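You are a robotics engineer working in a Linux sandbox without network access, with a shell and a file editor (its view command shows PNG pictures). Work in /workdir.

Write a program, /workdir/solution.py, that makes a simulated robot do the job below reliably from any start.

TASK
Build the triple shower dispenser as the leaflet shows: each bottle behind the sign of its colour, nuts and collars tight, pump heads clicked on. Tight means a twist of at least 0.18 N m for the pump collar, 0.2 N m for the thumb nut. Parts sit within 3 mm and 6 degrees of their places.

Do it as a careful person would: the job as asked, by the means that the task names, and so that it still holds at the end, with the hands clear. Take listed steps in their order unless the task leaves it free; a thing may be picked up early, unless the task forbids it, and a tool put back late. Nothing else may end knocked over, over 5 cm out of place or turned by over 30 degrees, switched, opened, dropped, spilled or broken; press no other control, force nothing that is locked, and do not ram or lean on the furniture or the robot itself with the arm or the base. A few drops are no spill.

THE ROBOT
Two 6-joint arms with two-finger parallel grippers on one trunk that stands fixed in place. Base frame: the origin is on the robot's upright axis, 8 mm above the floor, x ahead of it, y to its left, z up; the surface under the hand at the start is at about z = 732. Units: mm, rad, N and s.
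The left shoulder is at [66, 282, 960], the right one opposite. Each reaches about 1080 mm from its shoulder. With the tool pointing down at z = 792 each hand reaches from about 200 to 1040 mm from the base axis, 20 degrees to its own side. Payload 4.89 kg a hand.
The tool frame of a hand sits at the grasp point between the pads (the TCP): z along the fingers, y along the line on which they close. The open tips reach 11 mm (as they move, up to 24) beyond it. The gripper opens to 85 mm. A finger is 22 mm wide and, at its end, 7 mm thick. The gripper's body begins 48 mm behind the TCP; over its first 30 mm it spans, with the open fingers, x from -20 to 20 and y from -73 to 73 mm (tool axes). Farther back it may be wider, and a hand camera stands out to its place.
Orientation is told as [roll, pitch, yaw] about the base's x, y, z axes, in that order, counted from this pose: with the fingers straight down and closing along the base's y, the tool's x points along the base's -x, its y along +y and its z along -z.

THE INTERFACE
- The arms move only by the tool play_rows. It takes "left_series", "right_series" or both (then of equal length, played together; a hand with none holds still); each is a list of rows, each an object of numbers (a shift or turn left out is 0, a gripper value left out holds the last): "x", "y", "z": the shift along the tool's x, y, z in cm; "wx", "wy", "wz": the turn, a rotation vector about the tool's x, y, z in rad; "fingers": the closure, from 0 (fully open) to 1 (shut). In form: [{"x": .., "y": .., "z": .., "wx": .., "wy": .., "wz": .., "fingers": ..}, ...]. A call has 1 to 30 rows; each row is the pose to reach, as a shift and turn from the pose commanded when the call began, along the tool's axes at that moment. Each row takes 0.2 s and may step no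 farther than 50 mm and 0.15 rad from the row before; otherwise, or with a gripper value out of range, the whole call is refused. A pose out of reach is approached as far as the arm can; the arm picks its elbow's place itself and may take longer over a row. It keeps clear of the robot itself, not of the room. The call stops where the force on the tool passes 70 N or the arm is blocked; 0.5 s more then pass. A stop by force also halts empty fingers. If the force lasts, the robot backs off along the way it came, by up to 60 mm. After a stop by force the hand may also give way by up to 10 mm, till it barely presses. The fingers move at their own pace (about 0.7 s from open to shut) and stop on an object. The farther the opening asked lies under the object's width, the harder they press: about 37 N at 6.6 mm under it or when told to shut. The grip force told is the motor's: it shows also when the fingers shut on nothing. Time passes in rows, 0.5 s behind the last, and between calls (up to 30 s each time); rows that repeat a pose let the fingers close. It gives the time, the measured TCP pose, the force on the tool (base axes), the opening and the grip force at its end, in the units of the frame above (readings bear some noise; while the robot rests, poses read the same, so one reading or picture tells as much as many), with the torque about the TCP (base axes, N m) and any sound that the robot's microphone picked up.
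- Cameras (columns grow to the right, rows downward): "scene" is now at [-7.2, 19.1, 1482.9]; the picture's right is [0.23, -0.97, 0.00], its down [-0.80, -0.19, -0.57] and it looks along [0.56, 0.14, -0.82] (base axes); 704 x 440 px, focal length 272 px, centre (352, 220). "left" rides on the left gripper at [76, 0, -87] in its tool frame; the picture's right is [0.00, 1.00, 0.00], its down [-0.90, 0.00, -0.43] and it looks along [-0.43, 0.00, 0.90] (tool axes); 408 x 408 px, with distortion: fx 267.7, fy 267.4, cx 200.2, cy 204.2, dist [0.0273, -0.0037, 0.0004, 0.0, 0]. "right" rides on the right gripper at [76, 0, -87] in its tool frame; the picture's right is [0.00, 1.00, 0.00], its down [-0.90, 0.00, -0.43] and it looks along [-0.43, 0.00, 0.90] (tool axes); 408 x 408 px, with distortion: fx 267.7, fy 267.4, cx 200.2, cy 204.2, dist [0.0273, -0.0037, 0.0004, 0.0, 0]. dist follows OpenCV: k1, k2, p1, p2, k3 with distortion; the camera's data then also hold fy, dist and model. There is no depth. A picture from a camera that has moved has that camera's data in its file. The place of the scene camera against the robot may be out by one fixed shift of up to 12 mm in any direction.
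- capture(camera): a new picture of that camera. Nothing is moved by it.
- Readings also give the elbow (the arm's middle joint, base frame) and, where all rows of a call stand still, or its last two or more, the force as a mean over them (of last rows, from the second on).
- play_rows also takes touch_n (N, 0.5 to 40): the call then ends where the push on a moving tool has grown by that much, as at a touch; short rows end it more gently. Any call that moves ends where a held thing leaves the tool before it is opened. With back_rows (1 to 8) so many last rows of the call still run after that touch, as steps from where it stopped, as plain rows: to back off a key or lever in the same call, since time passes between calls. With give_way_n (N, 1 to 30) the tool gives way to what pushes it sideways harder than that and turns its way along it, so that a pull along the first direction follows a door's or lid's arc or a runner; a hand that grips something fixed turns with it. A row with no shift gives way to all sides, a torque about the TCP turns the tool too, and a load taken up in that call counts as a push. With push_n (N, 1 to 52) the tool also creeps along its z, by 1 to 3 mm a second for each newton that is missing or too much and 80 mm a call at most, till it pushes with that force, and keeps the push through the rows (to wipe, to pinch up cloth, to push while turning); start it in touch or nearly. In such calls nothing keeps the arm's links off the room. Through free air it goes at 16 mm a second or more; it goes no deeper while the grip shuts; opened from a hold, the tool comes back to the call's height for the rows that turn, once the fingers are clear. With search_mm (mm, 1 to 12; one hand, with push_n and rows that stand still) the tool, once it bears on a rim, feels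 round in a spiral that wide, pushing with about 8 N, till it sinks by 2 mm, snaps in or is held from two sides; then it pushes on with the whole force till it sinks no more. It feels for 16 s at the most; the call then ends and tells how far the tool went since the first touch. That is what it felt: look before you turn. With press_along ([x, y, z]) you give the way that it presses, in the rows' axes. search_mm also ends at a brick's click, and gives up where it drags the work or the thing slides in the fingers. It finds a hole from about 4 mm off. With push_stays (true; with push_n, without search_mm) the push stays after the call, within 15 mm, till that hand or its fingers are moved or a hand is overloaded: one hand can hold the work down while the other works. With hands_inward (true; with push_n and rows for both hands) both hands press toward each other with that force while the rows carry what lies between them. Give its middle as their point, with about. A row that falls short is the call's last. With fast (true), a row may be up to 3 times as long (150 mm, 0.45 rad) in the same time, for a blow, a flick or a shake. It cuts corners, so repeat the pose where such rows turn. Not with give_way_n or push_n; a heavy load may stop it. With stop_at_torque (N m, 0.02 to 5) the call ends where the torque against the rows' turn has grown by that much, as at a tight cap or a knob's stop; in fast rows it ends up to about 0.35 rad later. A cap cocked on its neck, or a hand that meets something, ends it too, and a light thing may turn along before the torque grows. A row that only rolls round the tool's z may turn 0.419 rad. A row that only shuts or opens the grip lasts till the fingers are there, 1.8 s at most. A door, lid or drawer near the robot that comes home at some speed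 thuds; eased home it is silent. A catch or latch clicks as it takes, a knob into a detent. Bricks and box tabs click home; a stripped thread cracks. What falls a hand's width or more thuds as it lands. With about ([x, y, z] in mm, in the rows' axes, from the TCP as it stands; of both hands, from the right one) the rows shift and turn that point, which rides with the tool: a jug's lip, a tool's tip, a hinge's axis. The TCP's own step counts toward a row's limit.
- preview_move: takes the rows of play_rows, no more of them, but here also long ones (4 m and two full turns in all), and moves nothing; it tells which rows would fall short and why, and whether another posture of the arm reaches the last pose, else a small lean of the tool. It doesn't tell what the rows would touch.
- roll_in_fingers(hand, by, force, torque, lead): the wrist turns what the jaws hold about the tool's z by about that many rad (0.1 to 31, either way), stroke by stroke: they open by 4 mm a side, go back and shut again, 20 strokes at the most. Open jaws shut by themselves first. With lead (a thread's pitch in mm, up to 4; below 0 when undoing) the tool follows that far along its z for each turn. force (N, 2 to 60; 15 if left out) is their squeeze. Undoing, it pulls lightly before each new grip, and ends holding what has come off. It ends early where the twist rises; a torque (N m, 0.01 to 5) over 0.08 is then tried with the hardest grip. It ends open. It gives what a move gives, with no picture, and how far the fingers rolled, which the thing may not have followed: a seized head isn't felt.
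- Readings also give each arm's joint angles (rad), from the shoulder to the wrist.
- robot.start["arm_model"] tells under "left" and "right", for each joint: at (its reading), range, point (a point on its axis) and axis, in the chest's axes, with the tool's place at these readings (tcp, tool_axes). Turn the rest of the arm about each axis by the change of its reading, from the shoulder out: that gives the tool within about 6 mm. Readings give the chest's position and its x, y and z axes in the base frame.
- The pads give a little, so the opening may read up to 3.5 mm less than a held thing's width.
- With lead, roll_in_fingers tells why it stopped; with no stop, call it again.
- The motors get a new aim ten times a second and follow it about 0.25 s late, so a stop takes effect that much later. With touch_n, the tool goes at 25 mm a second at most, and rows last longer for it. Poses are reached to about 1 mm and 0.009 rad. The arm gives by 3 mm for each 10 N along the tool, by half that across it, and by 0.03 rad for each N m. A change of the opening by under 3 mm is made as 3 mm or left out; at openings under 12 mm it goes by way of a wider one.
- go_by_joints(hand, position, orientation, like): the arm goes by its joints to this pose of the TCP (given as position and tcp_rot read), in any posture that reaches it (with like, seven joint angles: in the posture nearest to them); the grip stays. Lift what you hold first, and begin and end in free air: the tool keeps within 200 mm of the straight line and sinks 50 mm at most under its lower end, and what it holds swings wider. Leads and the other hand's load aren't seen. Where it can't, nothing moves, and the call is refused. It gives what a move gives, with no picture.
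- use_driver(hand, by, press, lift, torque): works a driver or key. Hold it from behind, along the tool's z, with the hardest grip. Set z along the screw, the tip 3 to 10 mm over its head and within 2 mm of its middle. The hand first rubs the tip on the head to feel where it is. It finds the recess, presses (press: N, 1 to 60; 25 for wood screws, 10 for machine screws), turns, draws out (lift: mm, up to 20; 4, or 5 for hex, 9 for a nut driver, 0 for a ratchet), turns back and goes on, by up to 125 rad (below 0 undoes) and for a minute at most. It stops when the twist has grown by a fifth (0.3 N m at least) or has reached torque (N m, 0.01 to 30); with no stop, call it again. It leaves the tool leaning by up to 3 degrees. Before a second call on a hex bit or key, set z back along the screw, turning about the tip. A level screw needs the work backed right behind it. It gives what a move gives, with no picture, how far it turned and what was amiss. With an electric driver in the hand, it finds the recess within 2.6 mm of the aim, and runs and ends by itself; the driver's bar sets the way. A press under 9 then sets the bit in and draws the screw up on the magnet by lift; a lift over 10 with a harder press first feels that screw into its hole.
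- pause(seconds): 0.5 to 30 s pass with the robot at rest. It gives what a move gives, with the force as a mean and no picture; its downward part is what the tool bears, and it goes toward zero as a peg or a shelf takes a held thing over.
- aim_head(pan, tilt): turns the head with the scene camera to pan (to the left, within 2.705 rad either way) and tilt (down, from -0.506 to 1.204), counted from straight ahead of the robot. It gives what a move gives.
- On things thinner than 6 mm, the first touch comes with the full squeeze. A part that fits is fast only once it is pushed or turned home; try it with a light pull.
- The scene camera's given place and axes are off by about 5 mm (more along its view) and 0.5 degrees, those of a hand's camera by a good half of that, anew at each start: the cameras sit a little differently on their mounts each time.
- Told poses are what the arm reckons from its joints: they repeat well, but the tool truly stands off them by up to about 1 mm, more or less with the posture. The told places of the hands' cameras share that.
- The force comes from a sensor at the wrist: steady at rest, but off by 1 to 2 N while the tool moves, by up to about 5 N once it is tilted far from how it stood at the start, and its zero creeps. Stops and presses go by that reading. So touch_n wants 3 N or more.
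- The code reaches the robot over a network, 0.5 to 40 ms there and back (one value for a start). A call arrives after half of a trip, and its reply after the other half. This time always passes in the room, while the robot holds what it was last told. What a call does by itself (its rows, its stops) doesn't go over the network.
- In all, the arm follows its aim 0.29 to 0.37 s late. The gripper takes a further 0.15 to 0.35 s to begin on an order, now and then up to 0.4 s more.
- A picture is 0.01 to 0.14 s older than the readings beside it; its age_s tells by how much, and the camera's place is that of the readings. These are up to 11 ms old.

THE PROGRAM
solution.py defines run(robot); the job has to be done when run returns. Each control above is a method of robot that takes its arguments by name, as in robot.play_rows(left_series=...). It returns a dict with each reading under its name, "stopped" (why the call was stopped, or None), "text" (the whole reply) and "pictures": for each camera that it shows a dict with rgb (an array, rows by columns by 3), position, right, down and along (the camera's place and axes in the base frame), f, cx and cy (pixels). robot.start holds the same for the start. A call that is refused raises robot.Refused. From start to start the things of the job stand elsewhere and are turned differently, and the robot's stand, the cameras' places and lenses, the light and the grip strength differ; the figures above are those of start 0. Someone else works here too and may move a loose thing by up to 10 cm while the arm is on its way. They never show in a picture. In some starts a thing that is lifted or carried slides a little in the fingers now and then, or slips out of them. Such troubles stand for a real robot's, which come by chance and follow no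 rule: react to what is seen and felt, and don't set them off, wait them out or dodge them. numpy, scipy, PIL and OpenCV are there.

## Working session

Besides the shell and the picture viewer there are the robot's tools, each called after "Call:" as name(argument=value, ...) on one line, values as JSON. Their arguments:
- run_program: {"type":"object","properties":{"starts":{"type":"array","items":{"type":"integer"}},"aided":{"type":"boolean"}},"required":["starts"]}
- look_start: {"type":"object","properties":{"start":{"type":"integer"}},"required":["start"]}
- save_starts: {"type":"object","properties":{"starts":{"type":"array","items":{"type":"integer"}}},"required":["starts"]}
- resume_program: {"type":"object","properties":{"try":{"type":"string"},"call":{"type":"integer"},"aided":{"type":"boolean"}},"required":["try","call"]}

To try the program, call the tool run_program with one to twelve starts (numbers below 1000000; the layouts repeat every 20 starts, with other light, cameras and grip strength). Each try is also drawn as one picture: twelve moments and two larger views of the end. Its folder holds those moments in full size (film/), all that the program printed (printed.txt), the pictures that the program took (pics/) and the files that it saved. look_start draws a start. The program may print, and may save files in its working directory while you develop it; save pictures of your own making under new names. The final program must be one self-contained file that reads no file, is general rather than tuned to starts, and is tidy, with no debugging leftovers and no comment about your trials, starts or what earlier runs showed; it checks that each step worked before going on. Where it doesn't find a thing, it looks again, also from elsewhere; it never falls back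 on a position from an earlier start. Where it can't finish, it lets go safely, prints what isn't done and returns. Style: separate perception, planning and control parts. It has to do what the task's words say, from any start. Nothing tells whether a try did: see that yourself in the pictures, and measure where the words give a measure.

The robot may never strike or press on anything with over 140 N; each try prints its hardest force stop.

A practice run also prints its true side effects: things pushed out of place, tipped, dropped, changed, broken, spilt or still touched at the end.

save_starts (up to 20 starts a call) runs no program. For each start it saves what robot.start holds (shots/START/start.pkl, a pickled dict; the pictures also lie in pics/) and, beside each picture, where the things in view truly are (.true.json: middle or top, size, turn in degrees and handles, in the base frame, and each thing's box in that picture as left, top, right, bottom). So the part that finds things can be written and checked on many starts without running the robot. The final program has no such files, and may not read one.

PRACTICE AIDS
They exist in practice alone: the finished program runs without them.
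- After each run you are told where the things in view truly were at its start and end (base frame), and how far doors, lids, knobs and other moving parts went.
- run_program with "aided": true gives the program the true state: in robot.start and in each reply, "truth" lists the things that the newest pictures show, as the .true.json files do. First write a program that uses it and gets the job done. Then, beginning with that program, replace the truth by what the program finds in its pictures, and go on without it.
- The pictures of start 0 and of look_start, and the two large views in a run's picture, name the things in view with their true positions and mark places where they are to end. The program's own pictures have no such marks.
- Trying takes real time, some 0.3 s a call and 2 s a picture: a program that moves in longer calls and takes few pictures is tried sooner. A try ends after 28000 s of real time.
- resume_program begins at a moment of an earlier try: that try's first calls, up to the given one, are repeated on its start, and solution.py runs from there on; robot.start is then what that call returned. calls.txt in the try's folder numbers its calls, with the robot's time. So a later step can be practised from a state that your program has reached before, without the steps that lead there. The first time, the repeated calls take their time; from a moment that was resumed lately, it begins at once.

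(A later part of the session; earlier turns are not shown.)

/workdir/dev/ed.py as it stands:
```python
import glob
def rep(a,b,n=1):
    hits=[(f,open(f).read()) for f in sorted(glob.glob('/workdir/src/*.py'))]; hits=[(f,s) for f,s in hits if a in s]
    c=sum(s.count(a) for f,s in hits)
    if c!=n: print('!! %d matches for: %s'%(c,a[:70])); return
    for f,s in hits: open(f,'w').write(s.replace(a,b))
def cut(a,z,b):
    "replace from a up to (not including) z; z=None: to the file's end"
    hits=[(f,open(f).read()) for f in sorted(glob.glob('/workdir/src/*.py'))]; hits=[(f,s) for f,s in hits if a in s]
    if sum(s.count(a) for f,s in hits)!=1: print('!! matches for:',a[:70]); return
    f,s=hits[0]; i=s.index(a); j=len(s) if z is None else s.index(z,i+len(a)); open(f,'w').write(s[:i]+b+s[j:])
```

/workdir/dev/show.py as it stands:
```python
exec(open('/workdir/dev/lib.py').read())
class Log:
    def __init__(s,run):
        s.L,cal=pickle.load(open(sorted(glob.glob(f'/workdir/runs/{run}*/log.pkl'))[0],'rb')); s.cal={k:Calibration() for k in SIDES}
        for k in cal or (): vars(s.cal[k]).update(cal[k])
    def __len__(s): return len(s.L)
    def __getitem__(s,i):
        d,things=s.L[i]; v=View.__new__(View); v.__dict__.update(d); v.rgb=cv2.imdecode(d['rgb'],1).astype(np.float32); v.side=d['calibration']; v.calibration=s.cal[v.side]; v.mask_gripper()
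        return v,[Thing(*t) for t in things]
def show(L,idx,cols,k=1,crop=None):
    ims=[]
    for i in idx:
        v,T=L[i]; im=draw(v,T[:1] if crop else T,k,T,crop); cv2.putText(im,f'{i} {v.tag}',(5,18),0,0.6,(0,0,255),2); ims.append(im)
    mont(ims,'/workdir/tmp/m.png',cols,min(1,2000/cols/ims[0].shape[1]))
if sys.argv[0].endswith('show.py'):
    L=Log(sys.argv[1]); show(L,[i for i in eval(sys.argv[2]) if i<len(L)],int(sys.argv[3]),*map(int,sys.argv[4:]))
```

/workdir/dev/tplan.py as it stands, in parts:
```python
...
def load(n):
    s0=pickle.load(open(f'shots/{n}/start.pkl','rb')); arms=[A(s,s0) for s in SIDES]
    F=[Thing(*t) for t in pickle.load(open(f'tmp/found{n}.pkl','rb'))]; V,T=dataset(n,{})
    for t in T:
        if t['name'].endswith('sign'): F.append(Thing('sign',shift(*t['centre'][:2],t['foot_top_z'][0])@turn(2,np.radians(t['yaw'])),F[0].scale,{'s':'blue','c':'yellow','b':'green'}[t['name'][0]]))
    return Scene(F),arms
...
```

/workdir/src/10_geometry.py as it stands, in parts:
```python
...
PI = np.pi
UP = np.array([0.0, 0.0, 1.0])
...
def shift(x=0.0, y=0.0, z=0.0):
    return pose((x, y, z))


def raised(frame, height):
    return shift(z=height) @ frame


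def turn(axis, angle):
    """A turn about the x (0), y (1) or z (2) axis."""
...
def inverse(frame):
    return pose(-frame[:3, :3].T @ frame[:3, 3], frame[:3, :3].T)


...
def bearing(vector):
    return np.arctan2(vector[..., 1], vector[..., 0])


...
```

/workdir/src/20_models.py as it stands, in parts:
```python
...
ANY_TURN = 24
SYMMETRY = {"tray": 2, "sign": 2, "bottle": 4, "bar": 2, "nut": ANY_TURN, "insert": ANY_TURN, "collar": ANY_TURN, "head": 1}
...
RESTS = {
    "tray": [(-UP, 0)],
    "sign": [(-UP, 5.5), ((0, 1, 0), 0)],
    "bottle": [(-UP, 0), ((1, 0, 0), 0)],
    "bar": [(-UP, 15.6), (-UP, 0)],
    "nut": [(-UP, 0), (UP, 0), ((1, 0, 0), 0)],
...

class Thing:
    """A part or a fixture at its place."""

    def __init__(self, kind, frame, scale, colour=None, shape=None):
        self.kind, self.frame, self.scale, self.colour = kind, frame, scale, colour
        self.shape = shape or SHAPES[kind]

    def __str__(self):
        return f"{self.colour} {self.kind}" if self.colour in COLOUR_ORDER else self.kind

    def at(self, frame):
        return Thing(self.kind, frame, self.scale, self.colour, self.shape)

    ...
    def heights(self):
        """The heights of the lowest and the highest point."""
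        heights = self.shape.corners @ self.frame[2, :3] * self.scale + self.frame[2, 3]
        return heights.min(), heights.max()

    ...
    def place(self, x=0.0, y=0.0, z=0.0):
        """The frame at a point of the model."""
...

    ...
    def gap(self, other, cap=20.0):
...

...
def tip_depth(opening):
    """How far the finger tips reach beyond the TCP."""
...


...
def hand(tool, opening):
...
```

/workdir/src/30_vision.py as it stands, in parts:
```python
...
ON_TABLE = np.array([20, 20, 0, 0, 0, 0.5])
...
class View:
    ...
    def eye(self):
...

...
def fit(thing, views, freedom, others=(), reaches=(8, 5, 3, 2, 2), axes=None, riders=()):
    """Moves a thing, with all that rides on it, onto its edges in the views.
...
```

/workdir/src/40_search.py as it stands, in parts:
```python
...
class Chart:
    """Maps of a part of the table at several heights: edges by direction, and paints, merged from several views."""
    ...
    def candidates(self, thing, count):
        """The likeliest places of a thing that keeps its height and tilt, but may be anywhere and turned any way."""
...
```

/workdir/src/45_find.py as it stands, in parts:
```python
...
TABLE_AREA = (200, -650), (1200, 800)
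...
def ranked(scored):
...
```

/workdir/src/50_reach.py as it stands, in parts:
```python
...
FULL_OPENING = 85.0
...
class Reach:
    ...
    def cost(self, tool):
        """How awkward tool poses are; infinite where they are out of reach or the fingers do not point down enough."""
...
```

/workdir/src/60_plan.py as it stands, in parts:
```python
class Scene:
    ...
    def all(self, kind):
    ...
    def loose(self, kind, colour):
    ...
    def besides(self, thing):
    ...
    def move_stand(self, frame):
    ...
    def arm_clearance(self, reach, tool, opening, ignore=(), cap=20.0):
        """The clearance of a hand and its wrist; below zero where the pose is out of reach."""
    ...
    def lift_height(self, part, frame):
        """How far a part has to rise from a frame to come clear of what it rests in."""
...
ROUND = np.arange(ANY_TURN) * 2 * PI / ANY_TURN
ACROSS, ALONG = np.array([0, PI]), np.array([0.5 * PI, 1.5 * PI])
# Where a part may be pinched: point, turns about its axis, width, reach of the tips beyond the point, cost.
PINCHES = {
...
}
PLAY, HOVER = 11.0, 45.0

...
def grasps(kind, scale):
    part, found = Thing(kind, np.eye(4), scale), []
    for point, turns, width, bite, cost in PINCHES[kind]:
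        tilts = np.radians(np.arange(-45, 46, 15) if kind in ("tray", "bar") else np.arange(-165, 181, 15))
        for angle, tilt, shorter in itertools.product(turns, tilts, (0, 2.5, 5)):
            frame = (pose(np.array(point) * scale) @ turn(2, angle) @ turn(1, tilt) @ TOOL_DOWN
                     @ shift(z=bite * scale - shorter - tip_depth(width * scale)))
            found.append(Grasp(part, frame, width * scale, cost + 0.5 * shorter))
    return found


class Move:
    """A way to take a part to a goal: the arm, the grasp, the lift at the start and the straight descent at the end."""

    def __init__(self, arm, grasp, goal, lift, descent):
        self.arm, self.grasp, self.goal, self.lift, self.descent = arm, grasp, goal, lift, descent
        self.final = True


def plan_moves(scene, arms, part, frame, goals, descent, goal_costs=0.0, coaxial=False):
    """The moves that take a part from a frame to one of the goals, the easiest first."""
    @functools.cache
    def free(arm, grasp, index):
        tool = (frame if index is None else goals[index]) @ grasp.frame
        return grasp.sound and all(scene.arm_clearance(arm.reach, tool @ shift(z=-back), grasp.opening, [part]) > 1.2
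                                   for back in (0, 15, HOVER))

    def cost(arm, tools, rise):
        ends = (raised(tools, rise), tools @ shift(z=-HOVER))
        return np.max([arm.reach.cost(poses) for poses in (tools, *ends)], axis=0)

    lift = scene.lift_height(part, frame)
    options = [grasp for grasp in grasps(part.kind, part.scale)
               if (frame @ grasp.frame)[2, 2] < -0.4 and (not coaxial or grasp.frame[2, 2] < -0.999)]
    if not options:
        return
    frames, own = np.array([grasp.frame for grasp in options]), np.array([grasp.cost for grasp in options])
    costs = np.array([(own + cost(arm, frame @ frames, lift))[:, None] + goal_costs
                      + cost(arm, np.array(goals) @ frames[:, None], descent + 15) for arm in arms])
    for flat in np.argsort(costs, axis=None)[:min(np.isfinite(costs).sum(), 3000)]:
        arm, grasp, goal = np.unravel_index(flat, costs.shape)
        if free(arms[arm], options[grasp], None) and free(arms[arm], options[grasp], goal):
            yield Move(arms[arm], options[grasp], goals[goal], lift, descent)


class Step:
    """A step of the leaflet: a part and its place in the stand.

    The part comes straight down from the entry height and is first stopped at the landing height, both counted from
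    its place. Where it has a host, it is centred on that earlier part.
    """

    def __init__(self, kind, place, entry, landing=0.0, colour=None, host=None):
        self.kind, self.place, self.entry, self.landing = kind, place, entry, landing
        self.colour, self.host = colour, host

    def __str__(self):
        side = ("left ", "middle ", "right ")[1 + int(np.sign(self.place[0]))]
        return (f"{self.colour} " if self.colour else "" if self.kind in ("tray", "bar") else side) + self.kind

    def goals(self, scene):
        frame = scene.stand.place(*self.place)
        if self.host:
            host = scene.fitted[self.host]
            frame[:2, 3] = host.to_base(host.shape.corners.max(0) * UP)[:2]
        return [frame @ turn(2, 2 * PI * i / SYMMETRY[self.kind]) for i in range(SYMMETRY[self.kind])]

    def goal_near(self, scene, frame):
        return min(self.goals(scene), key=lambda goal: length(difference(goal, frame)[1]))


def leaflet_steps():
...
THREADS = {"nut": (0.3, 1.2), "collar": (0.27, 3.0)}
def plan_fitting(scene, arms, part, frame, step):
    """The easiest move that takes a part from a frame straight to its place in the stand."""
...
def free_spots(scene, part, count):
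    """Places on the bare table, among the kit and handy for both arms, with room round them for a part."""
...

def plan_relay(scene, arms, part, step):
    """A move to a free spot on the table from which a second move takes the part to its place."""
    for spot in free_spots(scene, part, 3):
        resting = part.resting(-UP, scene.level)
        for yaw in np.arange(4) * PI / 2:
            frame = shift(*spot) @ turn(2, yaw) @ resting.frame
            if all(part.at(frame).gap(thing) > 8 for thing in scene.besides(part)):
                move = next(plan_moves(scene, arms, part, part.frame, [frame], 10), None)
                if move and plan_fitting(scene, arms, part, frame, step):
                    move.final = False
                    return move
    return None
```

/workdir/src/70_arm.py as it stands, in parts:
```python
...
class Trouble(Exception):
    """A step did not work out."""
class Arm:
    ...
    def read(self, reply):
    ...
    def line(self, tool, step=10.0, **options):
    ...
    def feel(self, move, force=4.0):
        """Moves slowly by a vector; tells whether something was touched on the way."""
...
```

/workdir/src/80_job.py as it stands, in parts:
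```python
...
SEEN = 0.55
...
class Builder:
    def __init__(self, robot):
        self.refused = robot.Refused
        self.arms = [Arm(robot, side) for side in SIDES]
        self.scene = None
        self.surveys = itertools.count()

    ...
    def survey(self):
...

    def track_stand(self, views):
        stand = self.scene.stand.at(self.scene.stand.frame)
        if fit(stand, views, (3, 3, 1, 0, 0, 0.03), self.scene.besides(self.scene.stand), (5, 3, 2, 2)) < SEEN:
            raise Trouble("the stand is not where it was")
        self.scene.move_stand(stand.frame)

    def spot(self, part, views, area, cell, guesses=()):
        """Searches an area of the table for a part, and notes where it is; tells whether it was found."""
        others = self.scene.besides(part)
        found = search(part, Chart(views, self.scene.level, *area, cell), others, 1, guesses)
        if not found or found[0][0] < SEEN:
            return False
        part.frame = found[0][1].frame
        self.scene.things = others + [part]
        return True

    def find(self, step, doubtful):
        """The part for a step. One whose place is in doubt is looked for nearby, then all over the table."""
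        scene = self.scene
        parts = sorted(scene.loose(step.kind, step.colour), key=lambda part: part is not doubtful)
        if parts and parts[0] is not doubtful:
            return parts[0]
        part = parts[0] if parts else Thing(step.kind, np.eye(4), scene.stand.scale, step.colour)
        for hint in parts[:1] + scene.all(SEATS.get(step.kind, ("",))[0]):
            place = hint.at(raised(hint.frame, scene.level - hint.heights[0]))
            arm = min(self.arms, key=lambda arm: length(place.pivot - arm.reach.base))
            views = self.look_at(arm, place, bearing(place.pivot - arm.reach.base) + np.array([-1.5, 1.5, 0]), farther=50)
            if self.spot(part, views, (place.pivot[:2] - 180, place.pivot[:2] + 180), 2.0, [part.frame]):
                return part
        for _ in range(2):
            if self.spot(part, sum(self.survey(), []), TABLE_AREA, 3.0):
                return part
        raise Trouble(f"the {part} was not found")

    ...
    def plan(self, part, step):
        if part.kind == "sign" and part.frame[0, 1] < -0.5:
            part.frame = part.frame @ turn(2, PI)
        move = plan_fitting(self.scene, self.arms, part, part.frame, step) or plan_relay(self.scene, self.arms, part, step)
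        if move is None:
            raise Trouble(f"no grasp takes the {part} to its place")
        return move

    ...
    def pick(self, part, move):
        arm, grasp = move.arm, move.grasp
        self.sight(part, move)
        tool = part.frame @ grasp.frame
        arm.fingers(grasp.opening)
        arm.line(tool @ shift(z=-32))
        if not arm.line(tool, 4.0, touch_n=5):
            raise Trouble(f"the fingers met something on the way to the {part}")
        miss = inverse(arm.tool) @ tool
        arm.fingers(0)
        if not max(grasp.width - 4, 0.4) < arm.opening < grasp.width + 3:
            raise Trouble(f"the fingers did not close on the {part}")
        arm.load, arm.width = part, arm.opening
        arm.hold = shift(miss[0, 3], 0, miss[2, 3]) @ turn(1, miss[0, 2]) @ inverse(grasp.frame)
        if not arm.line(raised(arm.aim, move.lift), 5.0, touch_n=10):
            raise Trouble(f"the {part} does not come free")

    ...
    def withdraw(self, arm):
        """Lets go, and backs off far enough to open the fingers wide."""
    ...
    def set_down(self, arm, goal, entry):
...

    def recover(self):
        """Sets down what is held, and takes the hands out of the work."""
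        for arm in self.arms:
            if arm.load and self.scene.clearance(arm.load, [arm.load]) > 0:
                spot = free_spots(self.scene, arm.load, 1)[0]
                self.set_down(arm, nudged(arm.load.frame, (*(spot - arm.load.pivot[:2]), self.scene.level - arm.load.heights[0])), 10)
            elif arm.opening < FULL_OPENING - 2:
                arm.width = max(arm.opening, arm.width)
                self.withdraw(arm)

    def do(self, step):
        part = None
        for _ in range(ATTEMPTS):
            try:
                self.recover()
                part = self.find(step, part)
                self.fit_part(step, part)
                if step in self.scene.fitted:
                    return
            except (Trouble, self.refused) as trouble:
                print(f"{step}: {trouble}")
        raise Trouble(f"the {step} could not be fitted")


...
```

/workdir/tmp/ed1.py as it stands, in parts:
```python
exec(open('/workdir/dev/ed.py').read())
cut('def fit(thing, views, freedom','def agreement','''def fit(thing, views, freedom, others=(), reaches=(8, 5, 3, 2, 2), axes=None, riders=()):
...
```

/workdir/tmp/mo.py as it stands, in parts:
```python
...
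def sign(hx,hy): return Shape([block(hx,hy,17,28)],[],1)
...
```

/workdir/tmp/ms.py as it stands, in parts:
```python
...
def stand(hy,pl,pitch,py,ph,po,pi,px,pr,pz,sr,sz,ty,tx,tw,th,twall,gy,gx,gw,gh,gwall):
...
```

```bash
cd /workdir && cat > tmp/ed2.py <<'EOF'
exec(open('/workdir/dev/ed.py').read())
cut('    def track_stand(self, views):','    def spot(self','''    def track_stand(self, views):
        """Measures the stand anew, with all that is fitted to it."""
        scene, before = self.scene, self.scene.stand.frame
        self.stand_seen = fit(scene.stand, views, (3, 3, 0, 0, 0, 0.03), scene.things, riders=scene.fitted.values()) > SEEN
        if not self.stand_seen:
            scene.move_stand(before)
            raise Trouble("the stand is not where it was")

    def locate_stand(self):
        scene, views = self.scene, sum(self.survey(), [])
        places = []
        for (_, frame), angle in itertools.product(Chart(views, scene.level, *TABLE_AREA, 4.0).candidates(scene.stand, 3), ACROSS):
            scene.move_stand(frame @ turn(2, angle))
            places.append((fit(scene.stand, views, ON_TABLE, scene.things, riders=scene.fitted.values()), scene.stand.frame))
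        scene.move_stand(ranked(places)[0][1])
        self.track_stand(views)

''')
rep('''        self.scene = None
        self.surveys''','''        self.scene, self.stand_seen = None, True
        self.surveys''')
cut('    def recover(self):','    def do(self','''    def recover(self):
        """Puts back what is held, and takes the hands out of the work."""
        for arm in self.arms:
            if arm.load:
                self.set_down(arm, *self.source)
            elif arm.opening < FULL_OPENING - 2:
                arm.width = max(arm.opening, arm.width)
                self.withdraw(arm)

''')
rep('''                self.recover()
                part = self.find(step, part)''','''                self.recover()
                if not self.stand_seen:
                    self.locate_stand()
                part = self.find(step, part)''')
rep('''        arm.load, arm.width = part, arm.opening
''','''        arm.load, arm.width, self.source = part, arm.opening, (part.frame, move.lift)
''')
rep('self.scene, self.stand_seen = None, True','self.scene, self.stand_seen, self.source = None, True, None')
rep('''        part = parts[0] if parts else Thing(step.kind, np.eye(4), scene.stand.scale, step.colour)
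''','''        part = parts[0] if parts else Thing(step.kind, np.eye(4), scene.stand.scale, step.colour)
        scene.things = scene.besides(part)
''')
cut('def plan_relay(',None,'''# The directions of a part that may point down when it is put on the table to be taken anew.
RELAY_RESTS = {kind: [-UP] for kind in ("tray", "bottle", "bar", "nut", "collar", "head")} | {"sign": [], "insert": []}
for _kind, _sides in (("nut", [(1, 0, 0)]), ("collar", [(1, 0, 0)]), ("tray", [(0, 1, 0)]), ("sign", [(0, 1, 0)]),
                      ("insert", [(1, 0, -0.097)]), ("head", [(1, -0.2, -0.17), (-1, -0.2, -0.17)])):
    RELAY_RESTS[_kind] = RELAY_RESTS[_kind] + _sides


def plan_relay(scene, arms, part, step):
    """A move to a free spot on the table, after which the part can be fitted or at least lies nearer to upright."""
    for down, spot in itertools.product(RELAY_RESTS[part.kind], free_spots(scene, part, 3)):
        resting = part.resting(down, scene.level).frame
        if abs(np.arccos(resting[2, 2]) - np.arccos(part.frame[2, 2].clip(-1, 1))) > 2.0:
            continue
        frames = [shift(*spot) @ turn(2, yaw) @ resting for yaw in ROUND[::2]]
        frames = [frame for frame in frames if all(part.at(frame).gap(thing) > 8 for thing in scene.besides(part))]
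        if not (part.kind in THREADS and part.frame[2, 2] < -0.5):
            frames = [frame for frame in frames if plan_fitting(scene, arms, part, frame, step)]
        goals = [goal for frame in frames for goal in alike(part.kind, frame)]
        move = next(plan_moves(scene, arms, part, part.frame, goals, 10), None) if goals else None
        if move:
            move.final = False
            return move
    return None


''')
rep('''        return [frame @ turn(2, 2 * PI * i / SYMMETRY[self.kind]) for i in range(SYMMETRY[self.kind])]''','''        return alike(self.kind, frame)''')
rep('''class Thing:
''','''def alike(kind, frame):
    """The frames in which a part looks as it does in the given one."""
    return [frame @ turn(2, 2 * PI * i / SYMMETRY[kind]) for i in range(SYMMETRY[kind])]


class Thing:
''')
EOF
python3 tmp/ed2.py
cat > dev/trelay.py <<'EOF'
import sys; args=sys.argv[1:]; sys.argv=['x']
exec(open('/workdir/dev/tplan.py').read())
rng=np.random.default_rng(1)
for n in eval(args[0]):
  sc,arms=load(n); done=set()
  for st in leaflet_steps():
    p=sc.loose(st.kind,st.colour)[0]
    if st.kind in args[1].split(',') and (st.place[0]==0 or st.kind=='nut' and st.place[0]<0):
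      for down,h in RESTS[st.kind]:
        if h: continue
        t0=time.time(); sp=free_spots(sc,p,3)[rng.integers(3)]; p.frame=shift(*sp)@turn(2,rng.uniform(0,7))@p.resting(down,sc.level).frame; o=''
        for k in range(4):
            m=plan_fitting(sc,arms,p,p.frame,st) or plan_relay(sc,arms,p,st)
            if not m: o+=' XX'; break
            a,b=p.frame@m.grasp.frame,m.goal@m.grasp.frame; tl=lambda t:np.degrees(np.arccos(-t[2,2].clip(-1,1)))*np.sign(t[2,0]+1e-6)
            o+=' %s w%.0f c%.1f %.0f>%.0f(y%.0f,%.0f) up%.0f |'%(m.arm.side[0],m.grasp.width,m.grasp.cost,tl(a),tl(b),np.degrees(np.arcsin(a[2,1])),np.degrees(np.arcsin(b[2,1])),np.degrees(np.arccos(m.goal[2,2].clip(-1,1)))); p.frame=m.goal
            if m.final: break
        print(n,st.kind,np.array(down),o,'t%.0f'%(time.time()-t0),flush=True)
    p.frame=st.goals(sc)[0]; sc.fitted[st]=p
EOF
python3 dev/trelay.py '[0,3]' sign,bottle,nut,insert,collar,head
```

```text
0 sign [0 1 0]  XX t2
0 bottle [-0. -0. -1.]  l w24 c0.0 0>0(y0,0) up0 | t0
0 bottle [1 0 0]  r w24 c0.0 -45>45(y0,0) up0 | t0
0 nut [-0. -0. -1.]  l w25 c0.0 0>0(y0,0) up0 | t0
0 nut [0. 0. 1.]  XX t5
0 nut [1 0 0]  XX t7
0 insert [ 1.   0.  -0.1]  l w15 c2.5 39>-45(y0,0) up0 | t0
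0 collar [-0. -0. -1.]  l w31 c0.0 0>0(y0,0) up0 | t0
0 collar [0. 0. 1.]  XX t4
0 collar [1 0 0]  XX t6
0 head [ 0.   -0.38 -1.  ]  l w23 c0.0 21>0(y-0,0) up0 | t0
0 head [0. 0. 1.]  XX t5
0 head [ 1.   -0.2  -0.17]  XX t8
0 head [-1.   -0.2  -0.17]  XX t7
3 sign [0 1 0]  XX t2
3 bottle [-0. -0. -1.]  l w23 c0.0 0>0(y0,0) up0 | t0
3 bottle [1 0 0]  l w23 c0.0 30>-60(y0,0) up0 | t0
3 nut [-0. -0. -1.]  l w24 c0.0 0>0(y0,0) up0 | t0
3 nut [0. 0. 1.]  XX t4
3 nut [1 0 0]  XX t6
3 insert [ 1.   0.  -0.1]  l w14 c1.2 54>-30(y0,0) up0 | t0
3 collar [-0. -0. -1.]  r w30 c0.0 0>0(y0,0) up0 | t0
3 collar [0. 0. 1.]  XX t4
3 collar [1 0 0]  XX t8
3 head [ 0.   -0.38 -1.  ]  l w22 c0.0 -6>15(y0,0) up0 | t0
3 head [0. 0. 1.]  XX t3
3 head [ 1.   -0.2  -0.17]  XX t4
3 head [-1.   -0.2  -0.17]  XX t4
```

```bash
cd /workdir && cat > tmp/ed3.py <<'EOF'
exec(open('/workdir/dev/ed.py').read())
cut('# Where a part may be pinched','PLAY, HOVER','''FROM_ABOVE, SLANTED, FROM_BELOW = np.arange(-60, 61, 15), np.array([-60, -45, -30, 30, 45, 60]), np.array([120, 135, 150, 210, 225, 240])
# Where a part may be pinched: point, turns about its axis, tilts (degrees), width, reach of the tips beyond the point, cost.
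PINCHES = {
    "tray": [((x, y, 15), ACROSS, FROM_ABOVE[1:-1], 2.8, 6, abs(x) / 40) for x in (0, -45, 45) for y in (-14.5, 14.5)]
    + [((x, 0, 11), ACROSS, FROM_ABOVE[1:-1], 31.8, 6, 3) for x in (-45, 0, 45)],
    "sign": [((0, 0, 22), ACROSS, FROM_ABOVE, 4, 7, 0)]
    + [((0, side * (11 * np.cos(np.radians(tilt)) - 0.2), 20 - 11 * np.sin(np.radians(tilt))), [way * PI / 2], [side * way * tilt], 49.8, 0, 3)
       for side in (1, -1) for way in (1, -1) for tilt in (30, 45, 60)],
    "bottle": [((0, 0, 106), ROUND, FROM_ABOVE, 24.6, 13, 0)] + [((0, 0, z), ROUND[::6], FROM_ABOVE, 49.4, 12, 2) for z in (70, 50)],
    "bar": [((x, 0, 2.5), ACROSS, FROM_ABOVE[1:-1], 43.4, 6, abs(x) / 15) for x in (0, -33, 33)],
    "nut": [((0, 0, 10.5), ROUND, FROM_ABOVE, 26, 6.5, 0), ((0, 0, 13), ROUND, SLANTED, 26, 5, 1), ((0, 0, 3), ROUND, FROM_BELOW, 26, 5, 1)],
    "collar": [((0, 0, 10), ROUND, FROM_ABOVE, 31.8, 6.5, 0), ((0, 0, 16), ROUND, SLANTED, 31.8, 9, 1), ((0, 0, 1), ROUND, FROM_BELOW, 31.8, 9, 1)],
    "insert": [((0, 0, 111), ROUND, FROM_ABOVE, 15.3, 5.5, 0)],
    "head": [((0, 0, 19.5), ALONG, FROM_ABOVE, 23.6, 9, 0), ((0, 0, 19.5), np.r_[ALONG - 0.45, ALONG + 0.45], FROM_ABOVE, 23.6, 9, 1),
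             ((0, 0, 7), np.r_[ACROSS - 0.2, ACROSS + 0.2], FROM_BELOW, 18.4, -0.5, 3), ((0, 0, -9), np.r_[ACROSS - 0.2, ACROSS + 0.2], SLANTED, 18.4, -0.5, 3)],
}
''')
rep('''    for point, turns, width, bite, cost in PINCHES[kind]:
        tilts = np.radians(np.arange(-45, 46, 15) if kind in ("tray", "bar") else np.arange(-165, 181, 15))
        for angle, tilt, shorter in itertools.product(turns, tilts, (0, 2.5, 5)):''','''    for point, turns, tilts, width, bite, cost in PINCHES[kind]:
        for angle, tilt, shorter in itertools.product(turns, np.radians(tilts), (0, 2.5, 5)):''')
EOF
python3 tmp/ed3.py; python3 dev/trelay.py '[0,3]' sign,nut,collar,head
```

```text
0 sign [0 1 0]  XX t5
0 nut [-0. -0. -1.]  r w25 c0.0 0>0(y0,0) up0 | t0
0 nut [0. 0. 1.]  l w25 c1.0 -45>45(y0,0) up90 | XX t3
0 nut [1 0 0]  l w25 c1.0 -45>45(y0,0) up0 | l w25 c0.0 0>0(y0,0) up0 | t3
0 collar [-0. -0. -1.]  l w31 c0.0 0>0(y0,0) up0 | t0
0 collar [0. 0. 1.]  l w31 c1.0 60>-30(y0,-0) up90 | XX t3
0 collar [1 0 0]  XX t2
0 head [ 0.   -0.38 -1.  ]  l w23 c0.0 -21>0(y0,0) up0 | t0
0 head [0. 0. 1.]  r w18 c5.5 60>-39(y-0,0) up81 | l w18 c4.2 36>-45(y0,0) up0 | t8
0 head [ 1.   -0.2  -0.17]  XX t12
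0 head [-1.   -0.2  -0.17]  l w18 c4.2 36>-45(y0,0) up0 | t0
3 sign [0 1 0]  l w47 c3.0 45>-45(y-0,0) up0 | t0
3 nut [-0. -0. -1.]  l w24 c0.0 0>0(y0,0) up0 | t0
3 nut [0. 0. 1.]  r w24 c1.0 45>-45(y-0,-0) up90 | XX t7
3 nut [1 0 0]  r w24 c2.2 -30>60(y0,0) up0 | l w24 c0.0 0>0(y0,0) up0 | t3
3 collar [-0. -0. -1.]  l w30 c0.0 0>0(y0,0) up0 | t0
3 collar [0. 0. 1.]  l w30 c1.0 60>-30(y-0,-0) up90 | r w30 c1.0 60>-30(y-0,0) up0 | l w30 c0.0 0>0(y0,0) up0 | t4
3 collar [1 0 0]  l w30 c1.0 -30>60(y0,0) up0 | l w30 c0.0 0>0(y0,0) up0 | t3
3 head [ 0.   -0.38 -1.  ]  l w22 c0.0 21>0(y-0,0) up0 | t0
3 head [0. 0. 1.]  r w17 c3.0 -45>54(y0,-0) up81 | r w17 c3.0 36>-45(y0,0) up0 | t6
3 head [ 1.   -0.2  -0.17]  XX t9
3 head [-1.   -0.2  -0.17]  l w17 c3.0 -36>45(y-0,0) up0 | t0
```

```bash
cd /workdir && cat > tmp/ed4.py <<'EOF'
exec(open('/workdir/dev/ed.py').read())
cut('    "sign": [((0, 0, 22)','    "bottle": [((0, 0, 106)','''    "sign": [((0, 0, 22), ACROSS, FROM_ABOVE, 4, 7, 0), ((0, 0, 4), ALONG, (-45, 45), 49.8, -10.3, 3),
             ((0, 0, 9), ALONG, (-60, 60), 49.8, -5.8, 3)],
''')
rep('shift(z=bite * scale - shorter','shift(z=bite - shorter')
rep('np.radians(tilts), (0, 2.5, 5)):','np.radians(tilts), (0, 2.5, 5)[:1 + (bite > -5) + (bite > 5)]):')
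cut('class Move:','class Step:','''class Move:
    """A way to take a part to a goal: the arm, the grasp, the lift at the start and the straight descent at the end."""

    def __init__(self, arm, grasp, goal, lift, descent):
        self.arm, self.grasp, self.goal, self.lift, self.descent = arm, grasp, goal, lift, descent
        self.final = True


def plan_move(scene, arms, part, frame, goals, descent, goal_costs=0.0, coaxial=False):
    """The easiest move that takes a part from a frame to one of the goals, if there is any."""
    def free(arm, grasp, tool):
        return grasp.sound and all(scene.arm_clearance(arm.reach, tool @ shift(z=-back), grasp.opening, [part]) > 1.2
                                   for back in (0, 15, HOVER))

    def cost(arm, tools, widths, rise):
        tips = tools[..., 2, 3] + tools[..., 2, 2] * tip_depth(widths) - 11 * abs(tools[..., 2, 0]) - (
            widths / 2 + 7) * abs(tools[..., 2, 1])
        costs = [arm.reach.cost(poses) for poses in (tools, raised(tools, rise), tools @ shift(z=-HOVER))]
        return np.where(tips > scene.level + 0.5, np.max(costs, axis=0), np.inf)

    lift, goals = scene.lift_height(part, frame), np.array(goals)
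    options = [grasp for grasp in grasps(part.kind, part.scale) if not coaxial or grasp.frame[2, 2] < -0.999]
    tools, widths = frame @ np.array([grasp.frame for grasp in options]), np.array([grasp.width for grasp in options])
    starts = [(grasp.cost + first, arm, grasp) for arm in arms for grasp, first in zip(options, cost(arm, tools, widths, lift))]
    best, least = None, np.inf
    for first, arm, grasp in sorted(starts, key=lambda start: start[0]):
        if first >= least:
            break
        totals = first + goal_costs + cost(arm, goals @ grasp.frame, grasp.width, descent + 15)
        order = np.argsort(totals)[:(totals < least).sum()]
        if len(order) and free(arm, grasp, frame @ grasp.frame):
            index = next((index for index in order if free(arm, grasp, goals[index] @ grasp.frame)), None)
            if index is not None:
                best, least = Move(arm, grasp, goals[index], lift, descent), totals[index]
    return best


''')
cut('# The directions of a part that may point down',None,'''def plan_route(scene, arms, part, step):
    """The first of the fewest moves that take a part to its place; between them it is put on the table and taken anew."""
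    def onward(frame, stops):
        goals = [goal for stop in stops for goal in alike(part.kind, stop)]
        return plan_move(scene, arms, part, frame, goals, 10) if stops else plan_fitting(scene, arms, part, frame, step)

    move, stops = onward(part.frame, []), []
    if move:
        return move
    frames = [shift(*spot) @ turn(2, yaw) @ part.resting(down, scene.level).frame for spot in free_spots(scene, part, 3)
              for down, height in RESTS[part.kind] if height == 0 and down[2] < 0.5 for yaw in ROUND[::3]]
    frames = [frame for frame in frames if all(part.at(frame).gap(thing) > 8 for thing in scene.besides(part))]
    while not move:
        leads_on = [onward(frame, stops) is not None for frame in frames]
        if not any(leads_on):
            return None
        stops, frames = ([frame for frame, good in zip(frames, leads_on) if good == wanted] for wanted in (True, False))
        move = onward(part.frame, stops)
    move.final = False
    return move


''')
cut('        move = plan_fitting(self.scene, self.arms, part, part.frame, step) or','        if move is None','''        if SYMMETRY[part.kind] == ANY_TURN:
            part.frame = part.frame @ turn(2, bearing(part.frame[2]))
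        move = plan_route(self.scene, self.arms, part, step)
''')
rep('''        miss = inverse(arm.tool) @ tool
''','''        if part.heights[1] < self.scene.level + 7 and arm.feel(-8 * UP, 3):
            arm.line(raised(arm.aim, 1.5))
        miss = inverse(arm.tool) @ tool
''')
EOF
python3 tmp/ed4.py; sed -i 's/m=plan_fitting(sc,arms,p,p.frame,st) or plan_relay(sc,arms,p,st)/m=plan_route(sc,arms,p,st)/' dev/trelay.py; sed -i 's/plan_relay/plan_route/' dev/tplan.py; (python3 dev/trelay.py '[0]' sign,nut,collar,head > tmp/o1 2>&1 & python3 dev/tplan.py 0 2 3 5 8 9 > tmp/o2 2>&1; wait); cat tmp/o1 tmp/o2
```

```text
Traceback (most recent call last):
  File "/workdir/dev/trelay.py", line 13, in <module>
    m=plan_route(sc,arms,p,st)
  File "/workdir/src/60_plan.py", line 254, in plan_route
    move, stops = onward(part.frame, []), []
                  ~~~~~~^^^^^^^^^^^^^^^^
  File "/workdir/src/60_plan.py", line 252, in onward
    return plan_move(scene, arms, part, frame, goals, 10) if stops else plan_fitting(scene, arms, part, frame, step)
                                                                        ~~~~~~~~~~~~^^^^^^^^^^^^^^^^^^^^^^^^^^^^^^^^
  File "/workdir/src/60_plan.py", line 227, in plan_fitting
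    moves = plan_moves(scene, arms, part, frame, step.goals(scene), step.entry * part.scale, keep_face, step.kind in THREADS)
            ^^^^^^^^^^
NameError: name 'plan_moves' is not defined. Did you mean: 'plan_move'?
Traceback (most recent call last):
  File "/workdir/dev/tplan.py", line 17, in <module>
    p=sc.loose(st.kind,st.colour)[0]; m=plan_fitting(sc,arms,p,p.frame,st); o+=' '+st.kind[0]
                                        ~~~~~~~~~~~~^^^^^^^^^^^^^^^^^^^^^^
  File "/workdir/src/60_plan.py", line 227, in plan_fitting
    moves = plan_moves(scene, arms, part, frame, step.goals(scene), step.entry * part.scale, keep_face, step.kind in THREADS)
            ^^^^^^^^^^
NameError: name 'plan_moves' is not defined. Did you mean: 'plan_move'?
```

```bash
cd /workdir && cat > tmp/ed5.py <<'EOF'
exec(open('/workdir/dev/ed.py').read())
rep('''    moves = plan_moves(scene, arms, part, frame, step.goals(scene), step.entry * part.scale, keep_face, step.kind in THREADS)
    return next(moves, None)''','''    return plan_move(scene, arms, part, frame, step.goals(scene), step.entry * part.scale, keep_face, step.kind in THREADS)''')
EOF
python3 tmp/ed5.py; (python3 dev/trelay.py '[0]' sign,nut,collar,head > tmp/o1 2>&1 & python3 dev/tplan.py 0 2 3 5 8 9 > tmp/o2 2>&1; wait); cat tmp/o1 tmp/o2
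```

```text
0 sign [0 1 0]  XX t1
0 nut [-0. -0. -1.]  r w25 c0.0 0>0(y0,0) up0 | t0
0 nut [0. 0. 1.]  l w25 c1.0 -45>45(y0,0) up90 | l w25 c2.2 -30>60(y0,0) up0 | l w25 c0.0 0>0(y0,0) up0 | t8
0 nut [1 0 0]  l w25 c1.0 -45>45(y0,0) up0 | l w25 c0.0 0>0(y0,0) up0 | t1
0 collar [-0. -0. -1.]  l w31 c0.0 0>0(y0,0) up0 | t0
0 collar [0. 0. 1.]  l w31 c1.0 60>-30(y0,-0) up90 | l w31 c1.0 -30>60(y0,0) up0 | l w31 c0.0 0>0(y0,0) up0 | t23
0 collar [1 0 0]  r w31 c1.0 30>30(y0,0) up90 | r w31 c1.0 -30>60(y0,0) up0 | r w31 c0.0 0>0(y0,0) up0 | t21
0 head [ 0.   -0.38 -1.  ]  l w23 c0.0 -21>0(y0,0) up0 | t0
0 head [0. 0. 1.]  XX t5
0 head [ 1.   -0.2  -0.17]  XX t5
0 head [-1.   -0.2  -0.17]  l w18 c3.0 36>-45(y0,0) up0 | t0
0  tLc2.375 sLc1.25 sLc1.25 sLc1.25 bL bL bL bL nR nL iR iL iL cR cR cL hR hR hR t2
2  tLc1.25 sLc1.25 sL15c2.5 sLc1.25 bL bL bL bL n~XX nR iR15 iR15 iR15 cL cR cR hL15 hL hR t3
3  tLc1.25 sLc1.25 sLc1.25 sLc1.25 bL bL bL bL nL nR iR iR iR cL cR cR hR hR hR t2
5  tL sLc1.25 sL15c1.25 sLc1.25 bL bL bL bR nR n~L iR iR iR cR cR cR h~L45c3 hR30 hR15 t6
8  tLc1.25 sLc1.25 sLc1.25 sLc1.25 bL bL bL bL nR nL iR iR iR15 cR cR cR hR hR hR t2
9  tLc1.25 sLc1.25 sLc1.25 sLc1.25 bL bL bL bL nR nL iR iR iR15 cR cR cL hRc1 hR hL t2
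```

```bash
cd /workdir && cat > tmp/ed6.py <<'EOF'
exec(open('/workdir/dev/ed.py').read())
cut('FROM_ABOVE, SLANTED, FROM_BELOW =','PLAY, HOVER','''STEEP, ANY_TILT = np.arange(-45, 46, 15), np.arange(-105, 106, 15)
SLANTED = np.array([-60, -45, -30, 30, 45, 60])
BESIDE_SPOUT, UNDER_SPOUT = np.r_[ALONG - 0.45, ALONG + 0.45], np.r_[ACROSS - 0.2, ACROSS + 0.2]
# Where a part may be pinched: point, turns about its axis, tilts (degrees), width, reach of the tips beyond the point, cost.
PINCHES = {
    "tray": [((x, y, 15), ACROSS, STEEP, 2.8, 6, abs(x) / 40) for x in (0, -45, 45) for y in (-14.5, 14.5)]
    + [((x, 0, 11), ACROSS, STEEP, 31.8, 6, 3) for x in (-45, 0, 45)],
    "sign": [((0, 0, 22), ACROSS, STEEP, 4, 7, 0), ((0, 0, 14), ALONG, (-90, 90), 49.8, 0.5, 3),
             ((0, 0, 4), ALONG, (-45, 45), 49.8, -10.3, 3), ((0, 0, 9), ALONG, (-60, 60), 49.8, -5.8, 3)],
    "bottle": [((0, 0, 106), ROUND, ANY_TILT, 24.6, 13, 0)] + [((0, 0, z), ROUND[::6], ANY_TILT, 49.4, 12, 2) for z in (70, 50)],
    "bar": [((x, 0, 2.5), ACROSS, STEEP, 43.4, 6, abs(x) / 15) for x in (0, -33, 33)],
    "nut": [((0, 0, 10.5), ROUND, ANY_TILT, 26, 6.5, 0), ((0, 0, 13), ROUND, SLANTED, 26, 5, 1),
            ((0, 0, 3), ROUND, SLANTED + 180, 26, 5, 1)],
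    "collar": [((0, 0, 10), ROUND, ANY_TILT, 31.8, 6.5, 0), ((0, 0, 16), ROUND, SLANTED, 31.8, 9, 1),
               ((0, 0, 1), ROUND, SLANTED + 180, 31.8, 9, 1)],
    "insert": [((0, 0, 111), ROUND, ANY_TILT, 15.3, 5.5, 0)],
    "head": [((0, 0, 19.5), ALONG, ANY_TILT, 23.6, 9, 0), ((0, 0, 19.5), BESIDE_SPOUT, ANY_TILT, 23.6, 9, 1),
             ((0, 0, 19.5), ALONG, (180,), 23.6, 2.5, 2), ((0, 0, 2), UNDER_SPOUT, (-75, 75), 18.4, 5.5, 3),
             ((0, 0, 7), UNDER_SPOUT, SLANTED + 180, 18.4, -0.5, 3), ((0, 0, -9), UNDER_SPOUT, SLANTED, 18.4, -0.5, 3)],
}
''')
rep('(0, 2.5, 5)[:1 + (bite > -5) + (bite > 5)]','(0, 1.2, 2.5, 5)[:1 + (bite > -5) + (bite > 2) + (bite > 5)]')
EOF
python3 tmp/ed6.py; (python3 dev/trelay.py '[0,1]' sign,head > tmp/o1 2>&1 & python3 dev/trelay.py '[2,8]' sign,head,insert,bottle > tmp/o2 2>&1; wait); cat tmp/o1 tmp/o2
```

```text
0 sign [0 1 0]  XX t1
0 head [ 0.   -0.38 -1.  ]  l w23 c0.0 21>0(y-0,0) up0 | t0
0 head [0. 0. 1.]  r w18 c3.0 60>-39(y-0,0) up81 | r w18 c3.0 36>-45(y0,0) up0 | t5
0 head [ 1.   -0.2  -0.17]  XX t6
0 head [-1.   -0.2  -0.17]  l w18 c3.0 36>-45(y0,0) up0 | t0
1 sign [0 1 0]  XX t1
1 head [ 0.   -0.38 -1.  ]  l w23 c0.0 -6>15(y0,0) up0 | t0
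1 head [0. 0. 1.]  l w18 c3.0 -45>54(y0,-0) up81 | l w18 c3.0 -36>45(y-0,0) up0 | t5
1 head [ 1.   -0.2  -0.17]  XX t7
1 head [-1.   -0.2  -0.17]  l w18 c3.0 36>-45(y0,0) up0 | t0
2 sign [0 1 0]  XX t1
2 bottle [-0. -0. -1.]  r w23 c0.0 0>0(y0,0) up0 | t0
2 bottle [1 0 0]  l w23 c0.0 0>0(y0,0) up90 | l w23 c0.6 -45>45(y0,0) up0 | t5
2 insert [ 1.   0.  -0.1]  l w15 c2.5 54>-30(y0,0) up0 | t0
2 head [ 0.   -0.38 -1.  ]  r w22 c0.0 6>-15(y-0,0) up0 | t0
2 head [0. 0. 1.]  XX t4
2 head [ 1.   -0.2  -0.17]  XX t4
2 head [-1.   -0.2  -0.17]  r w18 c3.0 6>6(y0,0) up81 | r w18 c3.0 36>-45(y0,0) up0 | t3
8 sign [0 1 0]  XX t1
8 bottle [-0. -0. -1.]  l w23 c0.0 0>0(y0,0) up0 | t0
8 bottle [1 0 0]  l w23 c0.0 30>-60(y0,0) up0 | t0
8 insert [ 1.   0.  -0.1]  l w14 c1.2 54>-30(y0,0) up0 | t0
8 head [ 0.   -0.38 -1.  ]  l w22 c0.0 21>0(y-0,0) up0 | t0
8 head [0. 0. 1.]  l w17 c3.0 -45>54(y0,-0) up81 | l w17 c3.0 -36>45(y-0,0) up0 | t4
8 head [ 1.   -0.2  -0.17]  XX t6
8 head [-1.   -0.2  -0.17]  l w17 c3.0 36>-45(y0,0) up0 | t0
```

```bash
cd /workdir && cat > tmp/tb.py <<'EOF'
import sys; sys.argv=['x']
exec(open('/workdir/dev/tplan.py').read())
sc,arms=load(0); st=leaflet_steps()
p=sc.loose('sign','yellow')[0]; sp=free_spots(sc,p,3)[0]; p.frame=shift(*sp)@p.resting((0,1,0),sc.level).frame
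print(p.scale)
for g in grasps('sign',p.scale):
    t=p.frame@g.frame
    if g.width>10 and t[2,2]<-.3: print(g.frame[:3,2],g.sound,[round(float(sc.arm_clearance(arms[0].reach,t@shift(z=-b),g.opening,[p])),1) for b in(0,15,45)],t[2,3]+t[2,2]*tip_depth(g.width)-11*abs(t[2,0])-sc.level,arms[0].reach.cost(t), hand(g.frame,g.width+2).gap(g.part))
p=sc.loose('head',None)[0]
for d in (1,-1):
  p.frame=shift(*sp)@p.resting((d,-.2,-.17),sc.level).frame
  for g in grasps('head',p.scale):
    t=p.frame@g.frame
    if t[2,2]<-.3 and abs(t[2,1])<.1 and g.frame[2,2]<0 and g.cost==3: print(d,g.frame[:3,2],round(t[2,1],2),g.sound,round(t[2,3]+t[2,2]*tip_depth(g.width)-11*abs(t[2,0])-sc.level,1),round(hand(g.frame,g.width+2).gap(g.part),1))
EOF
python3 tmp/tb.py
```

```text
0.9595899221974379
[ 0.  1. -0.] True [3.4, 18.4, 20.0] 1.4191798443948755 0.4392385131274529 1.1062113033383003
[ 0.  1. -0.] True [4.6, 19.6, 20.0] 2.619179844394921 0.4392385131274529 1.1062113033383003
[ 0.  1. -0.] True [3.4, 18.4, 20.0] 1.4191798443948755 0.3277207522315275 1.1062113033383003
[ 0.  1. -0.] True [4.6, 19.6, 20.0] 2.619179844394921 0.3277207522315275 1.1062113033383003
[ 0.    0.71 -0.71] True [2.8, 11.2, 8.7] 1.4242050975643679 1.9690185383920513 1.1062113033383003
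[ 0.    0.71 -0.71] True [-10.6, -2.0, 8.7] 1.4242050975643679 1.9051678394056972 1.1062113033383003
[ 0.    0.87 -0.5 ] True [3.2, 16.2, 20.0] 1.4421271863446918 1.4574943302619696 1.1062113033383003
[ 0.    0.87 -0.5 ] True [3.2, 16.2, 20.0] 1.4421271863446918 1.380260261501961 1.1062113033383003
1 [ 0.95 -0.19 -0.26] -0.0 True 4.3 0.3
1 [ 0.95 -0.19 -0.26] 0.0 True 4.3 0.3
1 [ 0.85 -0.17 -0.5 ] -0.0 True 5.7 1.3
1 [ 0.69 -0.14 -0.71] -0.0 True 3.1 1.3
1 [ 0.49 -0.1  -0.87] -0.0 False 0.9 -1.1
1 [ 0.49 -0.1  -0.87] 0.0 False 0.9 -1.1
1 [ 0.69 -0.14 -0.71] 0.0 True 3.1 1.3
1 [ 0.85 -0.17 -0.5 ] 0.0 True 5.7 1.3
-1 [-0.95 -0.19 -0.26] -0.0 True 4.3 0.2
-1 [-0.95 -0.19 -0.26] 0.0 True 4.3 0.2
-1 [-0.49 -0.1  -0.87] -0.0 False 0.9 -1.1
-1 [-0.69 -0.14 -0.71] -0.0 True 3.1 1.0
-1 [-0.85 -0.17 -0.5 ] -0.0 True 5.7 1.2
-1 [-0.85 -0.17 -0.5 ] 0.0 True 5.7 1.2
-1 [-0.69 -0.14 -0.71] 0.0 True 3.1 1.0
-1 [-0.49 -0.1  -0.87] 0.0 False 0.9 -1.1
```

```bash
cd /workdir && python3 - <<'EOF'
exec(open('/workdir/dev/ed.py').read())
rep("if height == 0 and down[2] < 0.5 for","if height == 0 for")
EOF
cat > tmp/tb.py <<'EOF'
import sys; sys.argv=['x']
exec(open('/workdir/dev/tplan.py').read())
for n in (0,1,8):
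  sc,arms=load(n); S=leaflet_steps()
  for st in S[:2]: p=sc.loose(st.kind,st.colour)[0]; p.frame=st.goals(sc)[0]; sc.fitted[st]=p
  p=sc.loose('sign','yellow')[0]
  for g in grasps('sign',p.scale):
    t=S[2].goals(sc)[0]@g.frame
    if g.width>10 and t[2,2]<-.3 and t[2,0]>0: print(n,g.frame[:3,2],[(o.kind,round(hand(t,g.opening).gap(o),1)) for o in sc.things if hand(t,g.opening).gap(o)<5],[a.reach.cost(t).round(1) for a in arms])
EOF
python3 tmp/tb.py | sed 's/np.float64//g'
```

```text
0 [-0.   -0.71 -0.71] [('stand', (2.5)), ('tray', (-5.1)), ('sign', (3.0))] [(1.7), (2.3)]
0 [ 0.    0.71 -0.71] [('bottle', (-17.3)), ('sign', (3.0))] [(1.7), (inf)]
0 [-0.   -0.87 -0.5 ] [('stand', (-1.2)), ('tray', (-6.9)), ('sign', (3.0))] [(2.7), (2.8)]
0 [ 0.    0.87 -0.5 ] [('stand', (2.8)), ('bottle', (-10.5)), ('bottle', (-20.2)), ('sign', (3.0))] [(2.2), (inf)]
1 [-0.   -0.71 -0.71] [('stand', (2.6)), ('tray', (-5.3)), ('sign', (3.1))] [(1.7), (2.2)]
1 [ 0.    0.71 -0.71] [('bottle', (-25.8)), ('sign', (3.1))] [(1.7), (inf)]
1 [-0.   -0.87 -0.5 ] [('stand', (-2.9)), ('tray', (-7.1)), ('sign', (3.1))] [(2.2), (2.7)]
1 [ 0.    0.87 -0.5 ] [('stand', (2.8)), ('bottle', (-29.1)), ('sign', (3.1))] [(2.5), (inf)]
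8 [-0.   -0.71 -0.71] [('stand', (2.9)), ('tray', (-4.6)), ('sign', (2.1))] [(2.0), (2.4)]
8 [ 0.    0.71 -0.71] [('leaflet', (-1.6)), ('sign', (2.1))] [(inf), (inf)]
8 [-0.   -0.87 -0.5 ] [('stand', (-0.0)), ('tray', (-6.6)), ('sign', (2.1))] [(2.9), (3.2)]
8 [ 0.    0.87 -0.5 ] [('stand', (3.1)), ('leaflet', (-1.2)), ('sign', (2.1))] [(inf), (inf)]
```

```bash
cd /workdir && python3 - <<'EOF'
exec(open('/workdir/dev/ed.py').read())
rep('''"sign": [(-UP, 5.5), ((0, 1, 0), 0)],''','''"sign": [(-UP, 5.5), ((0, 1, 0), 0), (-UP, 0)],''')
EOF
(python3 dev/trelay.py '[0,1]' sign,head > tmp/o1 2>&1 & python3 dev/trelay.py '[2,8]' sign,head > tmp/o2 2>&1; wait); cat tmp/o1 tmp/o2 | sed 's/(y-*0,-*0)//g'; python3 dev/show.py 016_start3 '[24,25,26,27,32,42,50,36]' 4 4 60
```

```text
0 sign [0 1 0]  r w48 c3.0 -30>60 up0 | l w4 c0.6 0>0 up0 | t3
0 sign [-0. -0. -1.]  l w4 c0.6 0>0 up0 | t0
0 head [ 0.   -0.38 -1.  ]  r w23 c0.0 21>0 up0 | t0
0 head [0. 0. 1.]  r w18 c3.0 60>-39 up81 | r w18 c3.0 36>-45 up0 | t6
0 head [ 1.   -0.2  -0.17]  r w18 c3.0 -6>-6 up81 | r w18 c3.0 54>-45 up180 | r w18 c3.0 60>-39 up81 | r w18 c3.0 36>-45 up0 | t25
0 head [-1.   -0.2  -0.17]  l w18 c3.0 36>-45 up0 | t0
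1 sign [0 1 0]  r w49 c3.0 0>0 up90 | r w49 c3.0 45>-45 up0 | l w4 c0.6 0>0 up0 | t8
1 sign [-0. -0. -1.]  l w4 c0.6 0>0 up0 | t0
1 head [ 0.   -0.38 -1.  ]  l w23 c0.0 -6>15 up0 | t0
1 head [0. 0. 1.]  l w18 c3.0 -45>54 up81 | l w18 c3.0 -36>45 up0 | t6
1 head [ 1.   -0.2  -0.17]  r w18 c3.0 54>-45 up180 | l w18 c3.0 -45>54 up81 | l w18 c3.0 -36>45 up0 | t14
1 head [-1.   -0.2  -0.17]  l w18 c3.0 36>-45 up0 | t0
2 sign [0 1 0]  r w47 c3.0 0>0 up90 | r w47 c3.0 -45>45 up0 | l w4 c0.6 0>0 up0 | t11
2 sign [-0. -0. -1.]  l w4 c0.6 0>0 up0 | t0
2 head [ 0.   -0.38 -1.  ]  l w22 c0.0 21>0 up0 | t0
2 head [0. 0. 1.]  l w22 c2.0 0>0 up180 | l w18 c3.0 60>-39 up81 | l w18 c3.0 36>-45 up0 | t9
2 head [ 1.   -0.2  -0.17]  r w18 c3.0 -6>-6 up81 | r w18 c3.0 -39>60 up180 | r w18 c3.0 -45>54 up81 | r w18 c3.0 36>-45 up0 | t16
2 head [-1.   -0.2  -0.17]  l w18 c3.0 36>-45 up0 | t0
8 sign [0 1 0]  l w47 c3.0 -30>60 up0 | l w4 c0.6 0>0 up0 | t3
8 sign [-0. -0. -1.]  l w4 c0.6 0>0 up0 | t0
8 head [ 0.   -0.38 -1.  ]  l w22 c0.0 6>-15 up0 | t0
8 head [0. 0. 1.]  r w17 c3.0 60>-39 up81 | l w17 c3.0 -36>45 up0 | t6
8 head [ 1.   -0.2  -0.17]  r w17 c3.0 -39>60 up180 | r w17 c3.0 60>-39 up81 | l w17 c3.0 -36>45 up0 | t13
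8 head [-1.   -0.2  -0.17]  l w17 c3.0 36>-45 up0 | t0
```

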